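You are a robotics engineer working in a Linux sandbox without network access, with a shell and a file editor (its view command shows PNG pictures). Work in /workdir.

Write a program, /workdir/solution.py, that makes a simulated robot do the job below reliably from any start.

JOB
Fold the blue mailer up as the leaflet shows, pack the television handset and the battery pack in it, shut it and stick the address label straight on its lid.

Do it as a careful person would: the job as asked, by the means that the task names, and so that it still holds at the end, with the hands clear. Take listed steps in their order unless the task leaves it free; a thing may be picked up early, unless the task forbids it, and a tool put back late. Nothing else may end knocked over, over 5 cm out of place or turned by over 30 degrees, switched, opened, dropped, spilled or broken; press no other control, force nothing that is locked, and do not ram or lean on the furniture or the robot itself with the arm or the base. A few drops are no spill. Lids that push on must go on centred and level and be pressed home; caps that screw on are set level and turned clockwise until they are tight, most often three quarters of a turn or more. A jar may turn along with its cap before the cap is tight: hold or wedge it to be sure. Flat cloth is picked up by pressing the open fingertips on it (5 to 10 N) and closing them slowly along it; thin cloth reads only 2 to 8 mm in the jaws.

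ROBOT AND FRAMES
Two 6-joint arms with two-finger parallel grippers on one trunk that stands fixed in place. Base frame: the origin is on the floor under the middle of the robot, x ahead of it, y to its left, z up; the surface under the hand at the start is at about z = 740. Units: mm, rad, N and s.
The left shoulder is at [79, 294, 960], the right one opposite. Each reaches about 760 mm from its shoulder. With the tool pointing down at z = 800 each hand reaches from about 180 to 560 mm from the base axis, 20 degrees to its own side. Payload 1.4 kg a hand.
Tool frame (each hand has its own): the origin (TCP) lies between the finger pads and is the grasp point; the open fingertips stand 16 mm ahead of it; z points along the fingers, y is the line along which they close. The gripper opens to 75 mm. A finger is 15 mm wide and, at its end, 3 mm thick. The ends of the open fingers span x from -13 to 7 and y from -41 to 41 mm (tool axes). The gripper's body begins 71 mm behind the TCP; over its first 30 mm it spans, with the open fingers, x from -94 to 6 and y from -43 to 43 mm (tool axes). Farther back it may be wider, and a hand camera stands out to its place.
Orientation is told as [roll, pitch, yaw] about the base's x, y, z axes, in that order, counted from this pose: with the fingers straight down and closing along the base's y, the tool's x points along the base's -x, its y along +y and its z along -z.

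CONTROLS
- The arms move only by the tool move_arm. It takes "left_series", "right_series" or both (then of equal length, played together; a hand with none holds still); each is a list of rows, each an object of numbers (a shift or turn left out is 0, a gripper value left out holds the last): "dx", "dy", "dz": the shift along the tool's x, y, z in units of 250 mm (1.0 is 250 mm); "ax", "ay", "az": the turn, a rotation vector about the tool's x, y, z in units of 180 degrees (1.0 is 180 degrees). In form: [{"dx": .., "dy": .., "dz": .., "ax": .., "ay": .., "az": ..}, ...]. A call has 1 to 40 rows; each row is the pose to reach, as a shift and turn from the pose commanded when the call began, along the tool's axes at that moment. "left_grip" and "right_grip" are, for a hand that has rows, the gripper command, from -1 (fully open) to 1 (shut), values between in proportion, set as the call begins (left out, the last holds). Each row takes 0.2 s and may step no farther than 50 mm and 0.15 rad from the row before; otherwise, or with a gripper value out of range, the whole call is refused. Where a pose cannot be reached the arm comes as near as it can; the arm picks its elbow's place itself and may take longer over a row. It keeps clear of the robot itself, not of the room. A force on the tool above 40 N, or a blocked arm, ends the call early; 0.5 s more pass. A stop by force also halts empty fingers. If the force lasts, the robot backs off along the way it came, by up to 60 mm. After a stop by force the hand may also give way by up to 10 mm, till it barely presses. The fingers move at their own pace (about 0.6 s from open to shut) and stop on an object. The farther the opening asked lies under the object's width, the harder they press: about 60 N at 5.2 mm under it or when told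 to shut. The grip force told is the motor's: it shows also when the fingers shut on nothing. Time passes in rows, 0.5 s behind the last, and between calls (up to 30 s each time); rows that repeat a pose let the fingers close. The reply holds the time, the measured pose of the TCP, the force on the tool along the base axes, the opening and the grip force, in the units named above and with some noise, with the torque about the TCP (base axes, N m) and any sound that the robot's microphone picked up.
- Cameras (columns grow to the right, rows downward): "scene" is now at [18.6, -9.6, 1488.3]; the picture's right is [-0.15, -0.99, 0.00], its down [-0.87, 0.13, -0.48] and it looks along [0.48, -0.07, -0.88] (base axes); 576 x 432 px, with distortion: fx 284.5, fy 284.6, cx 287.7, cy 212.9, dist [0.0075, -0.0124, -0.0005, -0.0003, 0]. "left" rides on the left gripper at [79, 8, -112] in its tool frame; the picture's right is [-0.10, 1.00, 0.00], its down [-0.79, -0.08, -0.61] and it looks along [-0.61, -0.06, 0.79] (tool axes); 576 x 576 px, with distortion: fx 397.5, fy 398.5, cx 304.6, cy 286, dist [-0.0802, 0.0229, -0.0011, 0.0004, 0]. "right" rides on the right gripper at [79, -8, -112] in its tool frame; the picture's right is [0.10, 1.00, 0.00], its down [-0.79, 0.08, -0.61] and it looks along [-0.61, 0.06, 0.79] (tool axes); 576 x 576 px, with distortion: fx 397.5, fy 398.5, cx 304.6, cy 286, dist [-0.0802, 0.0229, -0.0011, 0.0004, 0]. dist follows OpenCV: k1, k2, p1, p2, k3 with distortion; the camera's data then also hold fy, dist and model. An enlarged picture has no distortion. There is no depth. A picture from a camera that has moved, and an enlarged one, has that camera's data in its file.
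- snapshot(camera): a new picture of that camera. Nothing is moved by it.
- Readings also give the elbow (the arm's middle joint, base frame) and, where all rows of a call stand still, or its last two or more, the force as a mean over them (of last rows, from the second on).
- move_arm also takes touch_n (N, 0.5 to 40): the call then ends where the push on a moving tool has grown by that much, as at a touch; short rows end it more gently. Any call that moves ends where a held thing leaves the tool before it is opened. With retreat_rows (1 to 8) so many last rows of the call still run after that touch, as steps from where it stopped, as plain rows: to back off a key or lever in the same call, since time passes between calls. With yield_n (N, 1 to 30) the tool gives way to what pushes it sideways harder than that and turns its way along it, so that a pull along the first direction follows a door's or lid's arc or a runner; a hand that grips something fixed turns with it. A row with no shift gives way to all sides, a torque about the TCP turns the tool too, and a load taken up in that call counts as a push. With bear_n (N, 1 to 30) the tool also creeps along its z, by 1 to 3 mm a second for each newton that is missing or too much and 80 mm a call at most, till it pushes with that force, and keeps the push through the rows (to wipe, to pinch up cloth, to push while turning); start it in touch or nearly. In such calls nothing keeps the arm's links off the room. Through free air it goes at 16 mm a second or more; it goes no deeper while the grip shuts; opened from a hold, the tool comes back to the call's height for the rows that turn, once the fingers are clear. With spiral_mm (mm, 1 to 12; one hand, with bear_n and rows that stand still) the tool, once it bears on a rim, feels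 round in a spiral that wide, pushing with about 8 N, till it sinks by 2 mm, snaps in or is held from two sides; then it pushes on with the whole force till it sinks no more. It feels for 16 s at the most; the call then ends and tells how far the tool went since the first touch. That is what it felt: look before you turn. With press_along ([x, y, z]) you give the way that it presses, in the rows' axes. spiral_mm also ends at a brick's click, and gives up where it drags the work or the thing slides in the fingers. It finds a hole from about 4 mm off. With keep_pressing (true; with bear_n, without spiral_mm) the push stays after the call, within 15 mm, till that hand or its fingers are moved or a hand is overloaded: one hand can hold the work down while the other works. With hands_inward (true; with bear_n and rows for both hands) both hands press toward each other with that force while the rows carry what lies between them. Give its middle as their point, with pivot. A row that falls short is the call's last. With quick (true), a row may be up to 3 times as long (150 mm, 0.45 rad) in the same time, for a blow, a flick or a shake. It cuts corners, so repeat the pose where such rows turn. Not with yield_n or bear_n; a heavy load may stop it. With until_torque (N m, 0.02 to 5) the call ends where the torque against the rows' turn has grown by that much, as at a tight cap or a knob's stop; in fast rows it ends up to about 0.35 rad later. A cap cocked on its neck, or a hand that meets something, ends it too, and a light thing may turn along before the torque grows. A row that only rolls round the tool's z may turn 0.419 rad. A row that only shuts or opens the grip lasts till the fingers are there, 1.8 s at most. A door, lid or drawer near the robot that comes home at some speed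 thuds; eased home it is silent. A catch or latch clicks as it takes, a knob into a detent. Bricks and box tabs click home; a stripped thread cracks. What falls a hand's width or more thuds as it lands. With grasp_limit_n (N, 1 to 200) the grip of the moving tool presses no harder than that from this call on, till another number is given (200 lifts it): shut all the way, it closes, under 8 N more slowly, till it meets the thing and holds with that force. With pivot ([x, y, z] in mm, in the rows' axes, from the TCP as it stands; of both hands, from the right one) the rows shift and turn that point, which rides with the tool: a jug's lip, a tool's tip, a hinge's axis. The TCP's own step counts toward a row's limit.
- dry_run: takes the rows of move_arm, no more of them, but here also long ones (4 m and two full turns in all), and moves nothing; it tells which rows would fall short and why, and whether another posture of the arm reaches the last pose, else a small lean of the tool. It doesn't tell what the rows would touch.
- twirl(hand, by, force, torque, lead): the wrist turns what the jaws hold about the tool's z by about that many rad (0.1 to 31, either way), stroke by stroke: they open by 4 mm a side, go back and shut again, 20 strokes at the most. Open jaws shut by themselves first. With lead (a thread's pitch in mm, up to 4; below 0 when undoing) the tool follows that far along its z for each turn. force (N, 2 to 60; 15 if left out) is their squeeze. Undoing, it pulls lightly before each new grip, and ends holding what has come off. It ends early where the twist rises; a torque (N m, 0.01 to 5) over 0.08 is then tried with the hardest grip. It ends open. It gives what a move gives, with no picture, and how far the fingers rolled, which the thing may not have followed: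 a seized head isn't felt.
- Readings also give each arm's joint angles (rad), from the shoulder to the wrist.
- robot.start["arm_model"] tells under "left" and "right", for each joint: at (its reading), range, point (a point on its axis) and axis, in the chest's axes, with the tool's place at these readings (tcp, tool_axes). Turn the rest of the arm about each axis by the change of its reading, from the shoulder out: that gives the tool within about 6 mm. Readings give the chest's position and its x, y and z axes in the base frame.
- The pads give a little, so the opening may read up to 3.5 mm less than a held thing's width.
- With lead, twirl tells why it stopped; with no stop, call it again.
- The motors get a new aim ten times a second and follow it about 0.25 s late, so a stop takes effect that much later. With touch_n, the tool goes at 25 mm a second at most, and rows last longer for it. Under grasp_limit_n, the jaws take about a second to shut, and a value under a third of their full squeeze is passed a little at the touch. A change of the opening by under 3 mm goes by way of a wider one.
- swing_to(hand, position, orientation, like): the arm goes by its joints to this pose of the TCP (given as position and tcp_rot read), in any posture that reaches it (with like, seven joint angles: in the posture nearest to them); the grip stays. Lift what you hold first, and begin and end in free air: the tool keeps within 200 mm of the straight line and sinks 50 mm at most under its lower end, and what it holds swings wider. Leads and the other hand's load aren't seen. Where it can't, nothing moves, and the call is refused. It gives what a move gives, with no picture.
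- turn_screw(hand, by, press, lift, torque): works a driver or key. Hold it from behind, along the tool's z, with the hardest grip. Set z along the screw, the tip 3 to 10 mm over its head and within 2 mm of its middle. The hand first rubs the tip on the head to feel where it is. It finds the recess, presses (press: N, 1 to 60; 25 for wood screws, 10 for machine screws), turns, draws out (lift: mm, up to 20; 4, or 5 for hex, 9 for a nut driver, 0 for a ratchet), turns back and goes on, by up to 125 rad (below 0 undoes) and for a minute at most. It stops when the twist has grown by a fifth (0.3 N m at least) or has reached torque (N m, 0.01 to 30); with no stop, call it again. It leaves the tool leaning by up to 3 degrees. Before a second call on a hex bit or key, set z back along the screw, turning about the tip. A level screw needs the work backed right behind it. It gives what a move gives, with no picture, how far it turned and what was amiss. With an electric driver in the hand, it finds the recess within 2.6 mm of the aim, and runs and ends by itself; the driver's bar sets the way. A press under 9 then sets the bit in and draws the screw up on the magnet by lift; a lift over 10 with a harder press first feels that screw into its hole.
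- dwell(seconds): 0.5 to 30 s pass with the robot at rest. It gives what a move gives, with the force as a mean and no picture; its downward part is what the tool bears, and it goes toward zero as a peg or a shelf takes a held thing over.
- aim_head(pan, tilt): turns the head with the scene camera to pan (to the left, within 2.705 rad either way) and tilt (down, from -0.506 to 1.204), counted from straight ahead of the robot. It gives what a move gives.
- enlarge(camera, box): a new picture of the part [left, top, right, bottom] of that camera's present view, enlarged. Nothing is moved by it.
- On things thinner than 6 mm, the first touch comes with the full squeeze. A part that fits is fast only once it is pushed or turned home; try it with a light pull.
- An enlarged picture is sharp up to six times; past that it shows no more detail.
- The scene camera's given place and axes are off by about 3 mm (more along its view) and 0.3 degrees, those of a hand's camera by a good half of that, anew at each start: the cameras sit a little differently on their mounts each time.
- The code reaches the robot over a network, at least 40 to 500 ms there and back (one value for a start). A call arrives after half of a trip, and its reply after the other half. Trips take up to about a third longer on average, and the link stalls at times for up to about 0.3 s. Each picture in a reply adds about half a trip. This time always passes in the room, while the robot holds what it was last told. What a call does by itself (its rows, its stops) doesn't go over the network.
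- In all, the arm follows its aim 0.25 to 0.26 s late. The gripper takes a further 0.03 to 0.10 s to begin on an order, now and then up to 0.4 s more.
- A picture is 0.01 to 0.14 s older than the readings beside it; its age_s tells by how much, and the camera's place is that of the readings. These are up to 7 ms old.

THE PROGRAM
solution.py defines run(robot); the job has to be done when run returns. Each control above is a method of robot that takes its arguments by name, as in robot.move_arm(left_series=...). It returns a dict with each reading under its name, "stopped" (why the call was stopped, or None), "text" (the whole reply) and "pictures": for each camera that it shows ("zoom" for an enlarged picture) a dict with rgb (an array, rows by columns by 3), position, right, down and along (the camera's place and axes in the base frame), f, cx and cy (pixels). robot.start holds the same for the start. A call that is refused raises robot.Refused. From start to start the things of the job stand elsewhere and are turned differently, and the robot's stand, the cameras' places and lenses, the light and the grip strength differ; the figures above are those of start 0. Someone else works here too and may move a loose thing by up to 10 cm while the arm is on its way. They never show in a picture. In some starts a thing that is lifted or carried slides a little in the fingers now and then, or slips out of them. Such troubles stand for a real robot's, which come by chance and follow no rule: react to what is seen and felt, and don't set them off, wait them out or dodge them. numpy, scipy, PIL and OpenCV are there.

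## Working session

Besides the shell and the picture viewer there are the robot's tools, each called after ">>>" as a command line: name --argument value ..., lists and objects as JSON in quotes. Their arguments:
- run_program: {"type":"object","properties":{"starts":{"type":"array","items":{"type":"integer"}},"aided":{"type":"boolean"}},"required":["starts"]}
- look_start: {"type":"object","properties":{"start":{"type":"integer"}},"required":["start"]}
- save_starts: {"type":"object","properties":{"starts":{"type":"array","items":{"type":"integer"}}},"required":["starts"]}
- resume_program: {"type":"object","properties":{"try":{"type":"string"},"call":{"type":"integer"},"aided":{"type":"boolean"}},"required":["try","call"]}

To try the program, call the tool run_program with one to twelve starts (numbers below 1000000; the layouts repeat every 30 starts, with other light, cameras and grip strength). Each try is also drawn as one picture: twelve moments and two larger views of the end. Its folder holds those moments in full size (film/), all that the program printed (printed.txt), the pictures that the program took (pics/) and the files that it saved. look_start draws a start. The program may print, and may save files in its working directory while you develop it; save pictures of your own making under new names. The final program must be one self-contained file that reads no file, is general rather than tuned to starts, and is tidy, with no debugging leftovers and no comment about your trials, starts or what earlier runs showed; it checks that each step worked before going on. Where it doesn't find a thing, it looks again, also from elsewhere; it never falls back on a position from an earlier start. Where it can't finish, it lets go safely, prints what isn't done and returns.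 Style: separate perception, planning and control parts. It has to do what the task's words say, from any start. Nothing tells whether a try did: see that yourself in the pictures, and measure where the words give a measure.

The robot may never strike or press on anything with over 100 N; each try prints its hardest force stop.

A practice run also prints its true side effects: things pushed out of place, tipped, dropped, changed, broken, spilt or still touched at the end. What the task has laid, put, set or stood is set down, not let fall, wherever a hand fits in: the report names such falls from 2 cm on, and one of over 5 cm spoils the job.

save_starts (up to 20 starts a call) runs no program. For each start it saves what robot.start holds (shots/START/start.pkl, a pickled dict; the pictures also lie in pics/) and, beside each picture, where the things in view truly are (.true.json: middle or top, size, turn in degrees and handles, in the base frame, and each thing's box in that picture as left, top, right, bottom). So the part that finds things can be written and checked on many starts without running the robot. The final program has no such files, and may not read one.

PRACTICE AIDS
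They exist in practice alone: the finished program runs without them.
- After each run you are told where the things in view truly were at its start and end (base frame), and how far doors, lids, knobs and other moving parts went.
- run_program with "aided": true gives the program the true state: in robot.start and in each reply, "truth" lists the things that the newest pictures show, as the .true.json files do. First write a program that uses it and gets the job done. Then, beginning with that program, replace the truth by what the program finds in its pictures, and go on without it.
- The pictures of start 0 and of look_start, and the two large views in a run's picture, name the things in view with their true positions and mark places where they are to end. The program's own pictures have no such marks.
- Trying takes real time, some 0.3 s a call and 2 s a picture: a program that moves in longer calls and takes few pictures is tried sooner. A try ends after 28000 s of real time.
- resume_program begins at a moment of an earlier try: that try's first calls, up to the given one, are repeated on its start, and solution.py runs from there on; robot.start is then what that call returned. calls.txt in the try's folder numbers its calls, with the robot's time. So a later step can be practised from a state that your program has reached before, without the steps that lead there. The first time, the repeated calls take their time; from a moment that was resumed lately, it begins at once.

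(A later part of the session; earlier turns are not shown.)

```bash
cd /workdir; cut -c1-210 runs/082_start7/log.txt | grep -v -e '^  File' -e '^    [a-z~]' | head -75; echo; cut -c1-250 runs/082_start4/log.txt | head -24
```

```text
Tue Dec 22 12:26:57 2026
[1] prepare<run t=1 |r[ 304 -133  201] P[ 0. -0. -0.] g75 |l[266  64 252] P[-0.1  0.  -0.2] g75 box(387,-64,-100,t0)
calibration {0: 1, 1: 3, -1: 3} [-0.7  0.6 -0.4  1.6  1.   5.5  1.6 -0.6  1.3 -4.1  2.2  0.3] [-0.6  0.3  1.7 -0.4  0.1  2.4 -0.2  0.8  0.9  0.2 -0.1  0.  -2.4 -0.3  0.6 -0.1 -0.2  0.2] rms [0.6 0.6 0.3 0.7 0.7
   found television handset  [ 3.  -1.8  0. ]
   found battery pack  [ 4.  -0.5 -0.5]
   found television handset near [ 3.   0.8 -0.5]
   found television handset near [ 3.2  1.5 -3.2]
   found battery pack near [ 4.2 -2.5  0. ]
   found battery pack near [ 3.  -1.5 -1.2]
calibration {0: 1, 1: 4, -1: 4} [-1.2  0.6 -0.   1.5  1.1  5.7  2.3 -0.3  1.  -4.1  2.4  0.2] [-1.   0.9  1.7 -0.3  1.5  4.9  0.4 -0.  -0.7  0.2  0.  -0.  -1.3 -0.2  1.3 -0.4 -0.3  0.1] rms [0.6 0.8 0.2 0.5 0.8
bias [ 2.1 -3.5 -1.4]
box(305,64,-90,t0) 
=== checkpoint flat at call 74
Tue Dec 22 12:30:05 2026
--- raise a wing (call 74)
[78] pry<open_wing t=114 |r[140 172  -2] P[-8.4  0.5 -3.6] g0 |l[-68 163  -1] P[  5.5   0.5 -19.8] g0 box(305,64,-90,t0)
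[79] pry<open_wing t=119 |r[121 173  40] P[-2.5 -0.  -0.2] g0 |l[-70 163  -1] P[  2.4   0.5 -19.8] g0 Rw=56
[80] open_wing<work_through t=120 |r[163 173  26] P[ 0.1 -0.4  1. ] g0 Rw=25
## box(305,64,-90,t0) Rw=25
=== checkpoint 86 at call 86
--- raise the lid (call 86)
[91] raise_lid<work_through t=143 |r[108  52 129] P[-2.8 -4.2 -3.4] g2 B=90 L=-9 Rw=20
[92] raise_lid<work_through t=146
[93] raise_lid<work_through t=148 |r[110  83 124] P[-2.1 -1.1 -0.4] g2 B=69 L=6 Rw=21
## box(305,64,-90,t0) B=45? Rw=26
=== checkpoint 102 at call 102
--- slide the blank (call 102)
[105] slide<shift_to t=168 |r[126  40   3] P[ -1.5  10.8 -23.2] g0 |l[-134   14    2] P[ -0.9  10.7 -25.8] g0
      > stopped in row 7 (left hand): the force on the tool passed its limit at 40 N (the readings are from after the stop); the commanded pose is now the measured one box(345,69,-88,t0)
!!! setback stopped in row 7 (left hand): the force on the tool passed its limit at 40 N (the readings are from after the stop); the commanded pose is now the measured one
[106] insist<recover t=170 |r[126  39   3] P[ 0.2 -0.2  0.6] g14 |l[-133   20    2] P[-0.2 -0.8  0.7] g0 box(347,68,-87,t0)
[107] insist<recover t=172 |r[154  33 130] P[ 0.4 -0.7  1.9] g14 B=41
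[108] insist<recover t=174 |l[-133   21    2] P[ 0.  -0.1  0.4] g14
[109] insist<recover t=176 |l[-158   15  132] P[-0.  -0.3  0.7] g14 Rw=25
## box(347,68,-87,t0) B=41? Rw=25?
--- slide the blank (call 113)
[116] slide<shift_to t=189 |r[134  -2   3] P[ -1.5   9.9 -22. ] g0 |l[-131   -5    1] P[ -0.1   9.8 -22.9] g0
      > stopped in row 5 (left hand): the force on the tool passed its limit at 40 N (the readings are from after the stop); the commanded pose is now the measured one box(360,70,-86,t0)
!!! setback stopped in row 5 (left hand): the force on the tool passed its limit at 40 N (the readings are from after the stop); the commanded pose is now the measured one
[117] insist<recover t=190 |r[133   0   4] P[-0.3  0.4 -1.2] g14 |l[-130    0    2] P[-0.2 -0.4 -1. ] g0
[118] insist<recover t=192 |r[157  -8 131] P[ 0.   0.4 -0.9] g14 B=40
[119] insist<recover t=194 |l[-130    0    2] P[ 0.   0.2 -0.6] g14
[120] insist<recover t=196 |l[-157   -7  132] P[ 0.2  0.  -1. ] g14
## box(360,70,-86,t0) B=40? Rw=25?
--- slide the blank (call 124)
## box(408,76,-86,t0) B=40? Rw=25?
--- fold the back wall (call 136)
[141] fold_back_wall<work_through t=235 |r[107  32 120] P[ 0.8 -5.3 -6. ] g2 |l[  7 -35  -1] P[  0.4   2.6 -17.3] g0 box(408,75,-86,t0) B=104 L=-17 Rw=20
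[144] fold_back_wall<work_through t=249 |r[108  69 123] P[ 1.3 -4.5 -0. ] g2 B=89 L=-18 Rw=21
## box(408,75,-86,t0) B=56? L=-6? Rw=26
=== checkpoint 153 at call 153
--- fold the back wall (call 153)
[158] fold_back_wall<work_through t=275 |r[107  29 117] P[ 0.4 -4.7 -5.1] g2 |l[ 10 -34  -1] P[  0.3   2.9 -18.4] g0 B=109 L=-25 Rw=20
[161] fold_back_wall<work_through t=290 |r[108  66 121] P[ 0.7 -3.7 -0.8] g2 B=93 L=-24 Rw=21
## box(408,75,-86,t0) B=59? L=-11? Rw=26
=== checkpoint 170 at call 170
--- fold the back wall (call 170)
[175] fold_back_wall<work_through t=316 |r[107  21 113] P[ 0.3 -4.2 -5.9] g2 |l[  6 -37  -1] P[  0.8   3.8 -20.1] g0 box(409,75,-86,t0) B=120 L=-36 Rw=19
[178] fold_back_wall<work_through t=330 |r[108  57 118] P[-0.5 -1.9 -1.1] g2 B=106 L=-40 Rw=20
## box(409,75,-86,t0) B=71? L=-26? Rw=22?
=== checkpoint 187 at call 187
--- fold the back wall (call 187)
[192] fold_back_wall<work_through t=356 |r[106  13 109] P[-0.5 -2.8 -6.1] g2 |l[  9 -34   0] P[  0.2   2.3 -16.7] g0 B=136 L=-56 Rbe=-2 Rw=19
[195] fold_back_wall<work_through t=370 |r[107  56 122] P[-0.4 -1.2 -1.4] g2 B=109 L=-43
## box(409,76,-86,t0) B=75? L=-31? Rw=22?
=== checkpoint 204 at call 204
--- fold the back wall (call 204)
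[209] fold_back_wall<work_through t=396 |r[106  15 105] P[-0.9 -1.7 -4.7] g2 |l[  8 -33  -1] P[  0.2   2.2 -17.3] g0 box(409,76,-86,t0) B=136 L=-57 Rbe=-3 Rw=18
[212] fold_back_wall<work_through t=411 |r[107  56 119] P[ 0.1 -1.2 -1. ] g2 B=107 L=-41 Rw=19
## box(409,76,-86,t0) B=75? L=-31? Rw=22
=== checkpoint 221 at call 221
Traceback (most recent call last):
<run_path>.Setback: could not fold the back wall

Tue Dec 22 12:26:57 2026
[1] prepare<run t=2 |r[ 316 -281  200] P[-0.   0.  -0.1] g75 |l[273  19 202] P[-0.  -0.  -0.1] g75 box(416,-128,134,t0)
calibration {0: 1, 1: 3, -1: 3} [-0.2  0.2  0.3  0.5  0.9 -2.7 -0.1  0.3  0.1  0.5 -0.2  2.6] [ 0.   0.9  0.5 -1.5 -0.9  0.8  0.3  0.6  0.8 -0.4  0.  -0.1 -0.1 -0.   0.2 -0.1  0.   0. ] rms [0.6 0.6 0.7 0.6 0.6 0.8 0.4] [array([ 411.4, -131. ,  134. 
   found television handset  [-6.2 -3.2  0. ]
   found battery pack  [-4.8 -3.5 -1. ]
   found television handset near [-8.   2.2 -0.8]
   found television handset near [-8.   1.2 -0.2]
   found battery pack near [-6.2 -2.  -0.8]
   found battery pack near [-6.5  0.   3. ]
[56] slide<square_up t=104 |r[ 37 135   5] P[ -9.   -2.  -22.1] g0 |l[ 47 -92   6] P[16.3  4.6 14.1] g0
      > stopped in row 8 (right hand): the force on the tool passed its limit at 40 N (the readings are from after the stop); the commanded pose is now the measured one box(422,24,176,t0)
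Traceback (most recent call last):
  File "solution.py", line 2105, in run
    try: f(robot)
         ~^^^^^^^
  File "solution.py", line 2219, in run
    j=DEV['job']=Job(robot); log(time.ctime()); j.prepare(); set_bias(j); things(j); log(truth_text()); checkpoint(j,'flat'); log(time.ctime())
                                                ~~~~~~~~~^^
  File "solution.py", line 2053, in prepare
    self.square_up(FLAT_PLACE)
    ~~~~~~~~~~~~~~^^^^^^^^^^^^
  File "solution.py", line 1497, in square_up
    self.slide(path, drag_points(path))
    ~~~~~~~~~~^^^^^^^^^^^^^^^^^^^^^^^^^
```

```bash
cd /workdir; for s in 13 18; do cut -c1-200 runs/082_start$s/log.txt | grep -e '^##' -e '^\[' -e found -e '> ' -e real -e calib -e NEAR| head -44; echo; done
```

```text
[1] prepare<run t=1 |r[320 -95 201] P[-0.   0.  -0.1] g75 |l[322 229 200] P[-0.1 -0.   0.1] g75 box(435,5,-38,t0)
calibration {0: 1, 1: 3, -1: 3} [ 0.5  0.2  0.7 -0.3  0.7 -0.4  1.2 -0.2 -0.   1.2  3.1 -0.4] [ 0.2  0.1  0.4 -0.3 -0.2 -0.1  0.5  0.2  1.2  0.2 -0.  -0.1 -0.3  0.2  0.1 -0.1  0.   0.1] rms [0.9 0.4 0
   found television handset  [-5.5  2.2 -0.5]
   found battery pack  [-3.   0.5  0.5]
   found battery pack near [-4.   2.8  0. ]
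   found battery pack near [-3.8  2.  -0.5]
   NEAR {'right trunk': (6, 1)}
   NEAR {'right trunk': (7, 0)}
   NEAR {'arms': (4, 6, '5[-44,-3,-216]>2[-173,-79,-72]')}
calibration {0: 1, 1: 4, -1: 4} [ 0.2  0.1  0.8 -0.   0.8 -0.6  1.2  0.   0.   0.9  3.  -0.4] [ 0.4  0.6  0.2 -0.4 -0.1  0.1  0.7 -0.1  1.   0.1 -0.1 -0.2 -1.1  0.1 -1.1 -0.  -0.1  0.2] rms [1.1 0.6 0
[98] pry<open_wing t=158 |r[136 170  -3] P[-8.6  0.8 -3.7] g0 |l[-70 165   0] P[  5.1  -0.  -19.3] g0 box(302,68,-87,t0)
[99] pry<open_wing t=163 |r[116 172  41] P[-2.9  0.7 -1.2] g0 |l[-72 165   0] P[  2.   -0.2 -19.1] g0 Rw=56
[100] open_wing<work_through t=165 |r[156 173  25] P[ 0.2 -0.   0.8] g0 Rw=26
## box(302,68,-87,t0) Rw=26?
[111] raise_lid<work_through t=189 |r[110  56 129] P[-5.9 -3.  -6.2] g2 B=87 L=-6 Rw=22
[112] raise_lid<work_through t=192
[113] raise_lid<work_through t=194 |r[111  85 124] P[-3.5 -0.7 -1.9] g2 B=68 L=7
## box(302,68,-87,t0) B=43? Rw=26
[125] slide<shift_to t=216 |r[130  42   2] P[  0.5  10.5 -20.3] g0 |l[-129    6    5] P[  0.1  11.4 -27.2] g0
      > stopped in row 8 (left hand): the force on the tool passed its limit at 40 N (the readings are from after the stop); the commanded pose is now the measured one box(339,71,-83,t0)
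[126] insist<recover t=218 |r[130  42   2] P[ 0.2 -0.5  0.7] g14 |l[-129   10    4] P[-0.  -0.5  0.7] g0
[127] insist<recover t=220 |r[158  34 130] P[ 0.  -0.5  1.1] g14 B=40
[128] insist<recover t=222 |l[-129    5    5] P[-0.1  0.8 -0.7] g14 box(340,71,-83,t0)
[129] insist<recover t=224 |l[-154   15  130] P[ 0.  -0.6  1.9] g14
## box(340,71,-83,t0) B=40? Rw=26?
## box(429,67,-90,t0) B=40? Rw=26?
[150] fold_back_wall<work_through t=266 |r[107  32 117] P[ 1.1 -5.8 -4.9] g2 box(429,67,-90,t0) B=105 L=-18 Rw=21
[153] fold_back_wall<work_through t=282 |r[108  68 122] P[ 1.9 -4.8  1.3] g2 B=90 L=-20 Rw=22
## box(429,67,-90,t0) B=56? L=-7? Rw=26?
[167] fold_back_wall<work_through t=310 |r[109  30 118] P[-1.4 -4.  -7.2] g2 box(430,67,-90,t0) B=109 L=-23 Rw=21
[170] fold_back_wall<work_through t=325 |r[110  68 122] P[ 0.1 -3.7 -0.6] g2 B=91 L=-22 Rw=22
## box(430,67,-90,t0) B=58? L=-10? Rw=26?
[184] fold_back_wall<work_through t=354 |r[108  26 114] P[-0.8 -3.9 -6.3] g2 B=114 L=-30 Rw=21
[187] fold_back_wall<work_through t=369 |r[108  62 120] P[ 0.7 -3.4  0.2] g2 B=96 L=-29 Rw=22
## box(430,67,-90,t0) B=63? L=-15? Rw=26?
[201] fold_back_wall<work_through t=397 |r[109  21 111] P[-2.3 -2.6 -7.3] g2 box(431,67,-90,t0) B=122 L=-41 Rw=20
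[204] fold_back_wall<work_through t=412 |r[109  57 118] P[-0.5 -2.1 -1.1] g2 B=104 L=-39 Rw=21
## box(431,67,-90,t0) B=70? L=-24? Rw=24?
[218] fold_back_wall<work_through t=440 |r[108  15 107] P[-2.3 -2.1 -7.4] g2 |l[  9 -33   2] P[  0.6   3.1 -19. ] g0 B=134 L=-56 Rw=20
[221] fold_back_wall<work_through t=455 |r[108  57 120] P[-0.8 -1.3 -1.9] g2 box(431,68,-90,t0) B=107 L=-41
## box(431,68,-90,t0) B=75? L=-30? Rw=23?
real time 740

[1] prepare<run t=1 |r[ 352 -176  201] P[-0.  -0.1 -0.1] g75 |l[309 121 201] P[-0.1  0.  -0.2] g75 box(432,-78,38,t0)
calibration {0: 1, 1: 3, -1: 3} [ 0.6  0.   0.2 -0.5  0.4 -2.4  0.4  0.3  0.1 -0.5  1.7 -1.7] [-0.1  0.8  0.7 -1.  -0.1 -0.6  0.7  0.1  0.3  0.   0.  -0.2  0.1  0.5  1.  -0.   0.1  0. ] rms [0.3 0.6 0
   found television handset  [-2.5 -1.5  0.8]
   found battery pack  [-1.  1.  0.]
   found television handset near None
   found television handset near None
   found battery pack near [0.8 1.2 0.2]
   found battery pack near [0.  0.8 0. ]
   NEAR {'arms': (-1, 5, '5[-44,-3,-216]>2[-173,-79,-72]')}
calibration {0: 1, 1: 4, -1: 4} [ 0.4  0.2  0.3 -0.7  0.5 -2.6  0.7  0.3 -0.  -0.4  1.7 -1.4] [ 0.1  0.9  0.6 -1.3  0.1 -0.6  1.  -0.3 -0.5 -0.   0.  -0.2  0.2 -0.1  1.1 -0.1 -0.  -0.1] rms [0.5 0.6 0
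[139] pry<open_wing t=231 |r[136 169  -1] P[-8.5  1.3 -4.6] g0 |l[-69 164  -1] P[  4.7  -0.2 -18.1] g0 box(299,66,-87,t0)
[140] pry<open_wing t=237 |r[119 169  41] P[-2.9  0.7 -0.8] g0 |l[-71 165  -1] P[  1.8   0.  -18.4] g0 Rw=53
[141] open_wing<work_through t=238 |r[157 174  26] P[-0.   0.3  0.1] g0 Rw=24
## box(299,66,-87,t0) Rw=24?
[152] raise_lid<work_through t=262 |r[110  53 127] P[-4.7 -3.5 -4.9] g2 box(299,66,-88,t0) B=90 L=-9 Rw=21
[153] raise_lid<work_through t=265
[154] raise_lid<work_through t=266 |r[110  83 122] P[-3.4 -0.6 -2.2] g2 B=68 L=8
## box(299,66,-88,t0) B=44? Rw=24
[166] slide<shift_to t=288 |r[129  32   3] P[  0.3  11.1 -21.2] g0 |l[-131    6    4] P[ -0.2  11.2 -25. ] g0
      > stopped in row 8 (left hand): the force on the tool passed its limit at 40 N (the readings are from after the stop); the commanded pose is now the measured one box(332,69,-84,t0)
[167] insist<recover t=289 |r[129  33   4] P[ 0.  -0.5  0.8] g14 |l[-129   12    3] P[-0.1 -0.7  0.3] g0
[168] insist<recover t=292 |r[155  27 132] P[-0.2 -0.4  0.4] g14 B=41
[169] insist<recover t=293 |l[-130   12    3] P[-0.  -0.  -0.3] g14 box(332,69,-85,t0)
[170] insist<recover t=295 |l[-155   12  130] P[ 0.1 -0.2  0.8] g14
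## box(332,69,-85,t0) B=41? Rw=24?
[178] slide<shift_to t=310 |r[133  49   3] P[  1.3   7.3 -16.3] g0 |l[-129   26    4] P[ -0.4   9.5 -17.5] g0
      > stopped in row 4 (left hand): the force on the tool passed its limit at 40 N (the readings are from after the stop); the commanded pose is now the measured one box(382,71,-82,t0)
[179] insist<recover t=312 |r[133  53   4] P[-0.  -1.   0.5] g14 |l[-128   29    2] P[-0.4 -0.4 -1.3] g0 box(382,71,-83,t0)
[180] insist<recover t=314 |r[157  37 132] P[ 0.2 -0.2 -0.4] g14 B=40
[181] insist<recover t=316 |l[-129   24    3] P[-0.   0.7 -1.8] g14
[182] insist<recover t=318 |l[-152   26  132] P[-0.3 -0.3 -0.7] g14
## box(382,71,-83,t0) B=40? Rw=24?
[190] slide<shift_to t=333 |r[131  -2   3] P[  0.6   5.8 -15.5] g0 |l[-129    0    3] P[  1.    7.5 -19.3] g0
      > stopped in row 3 (left hand): the force on the tool passed its limit at 40 N (the readings are from after the stop); the commanded pose is now the measured one box(395,71,-83,t0)
[191] insist<recover t=334 |r[130   1   5] P[ 0.  -0.2 -0.2] g14 |l[-128    2    3] P[-0.1  0.6 -3.1] g0 box(394,72,-84,t0)
[192] insist<recover t=336 |r[154 -16 133] P[ 0.2  0.2 -0.7] g14
[193] insist<recover t=338 |l[-128    2    3] P[ 0.1  0.1 -0.2] g14
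[194] insist<recover t=340 |l[-152   -9  132] P[ 0.4  0.4 -1.6] g14
## box(394,72,-84,t0) B=40? Rw=24?
## box(415,69,-88,t0) B=40? Rw=24?
[214] fold_back_wall<work_through t=380 |r[110  33 120] P[-0.  -5.6 -6.7] g2 |l[ 13 -36   1] P[  0.1   3.5 -19. ] g0 box(415,69,-88,t0) B=102 L=-14 Rw=23
[217] fold_back_wall<work_through t=395 |r[110  70 124] P[ 1.  -4.9 -0.9] g2 B=86
## box(415,69,-88,t0) B=54? L=-2? Rw=24?
[231] fold_back_wall<work_through t=421 |r[108  32 119] P[-0.3 -4.8 -6.2] g2 box(416,69,-88,t0) B=105 L=-20 Rw=22
```

```bash
cd /workdir; ls; wc -l src/*.py dev/*.py; ls runs | tail -12
```

```text
dev
pics
runs
shots
solution.py
src
start0
   205 src/a_geometry.py
   263 src/b_perception.py
   146 src/b_things.py
   451 src/c_planning.py
   253 src/d_control.py
   145 src/e_job.py
   214 src/f_walls.py
   198 src/g_pack.py
    52 src/h_label.py
   127 src/i_run.py
    12 dev/a1.py
    39 dev/a2.py
    29 dev/a3.py
    20 dev/a4.py
    13 dev/a5.py
    34 dev/aided.py
    25 dev/blank.py
     8 dev/build.py
    56 dev/clear.py
    92 dev/ctl.py
   113 dev/dev.py
    19 dev/e1.py
    44 dev/e10.py
    32 dev/e11.py
    23 dev/e12.py
    17 dev/e2.py
    20 dev/e3.py
    26 dev/e4.py
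    27 dev/e5.py
    25 dev/e6.py
    24 dev/e7.py
    22 dev/e8.py
    23 dev/e9.py
    23 dev/fit_hull.py
    50 dev/fit_hull2.py
    51 dev/h.py
    25 dev/kin.py
    88 dev/lib.py
    23 dev/oracle.py
    11 dev/r1.py
    11 dev/r10.py
    25 dev/r11.py
    26 dev/r12.py
     4 dev/r13.py
    17 dev/r14.py
    12 dev/r2.py
    15 dev/r3.py
    25 dev/r4.py
    11 dev/r5.py
    21 dev/r6.py
    23 dev/r7.py
     6 dev/r8.py
    14 dev/r9.py
    15 dev/sheet.py
   169 dev/sim.py
     8 dev/sub.py
    19 dev/util.py
     6 dev/zs.py
  3495 total
076_start19
077_start19
078_start19
079_start19
080_start19
081_start13
081_start18
081_start4
082_start13
082_start18
082_start4
082_start7
```

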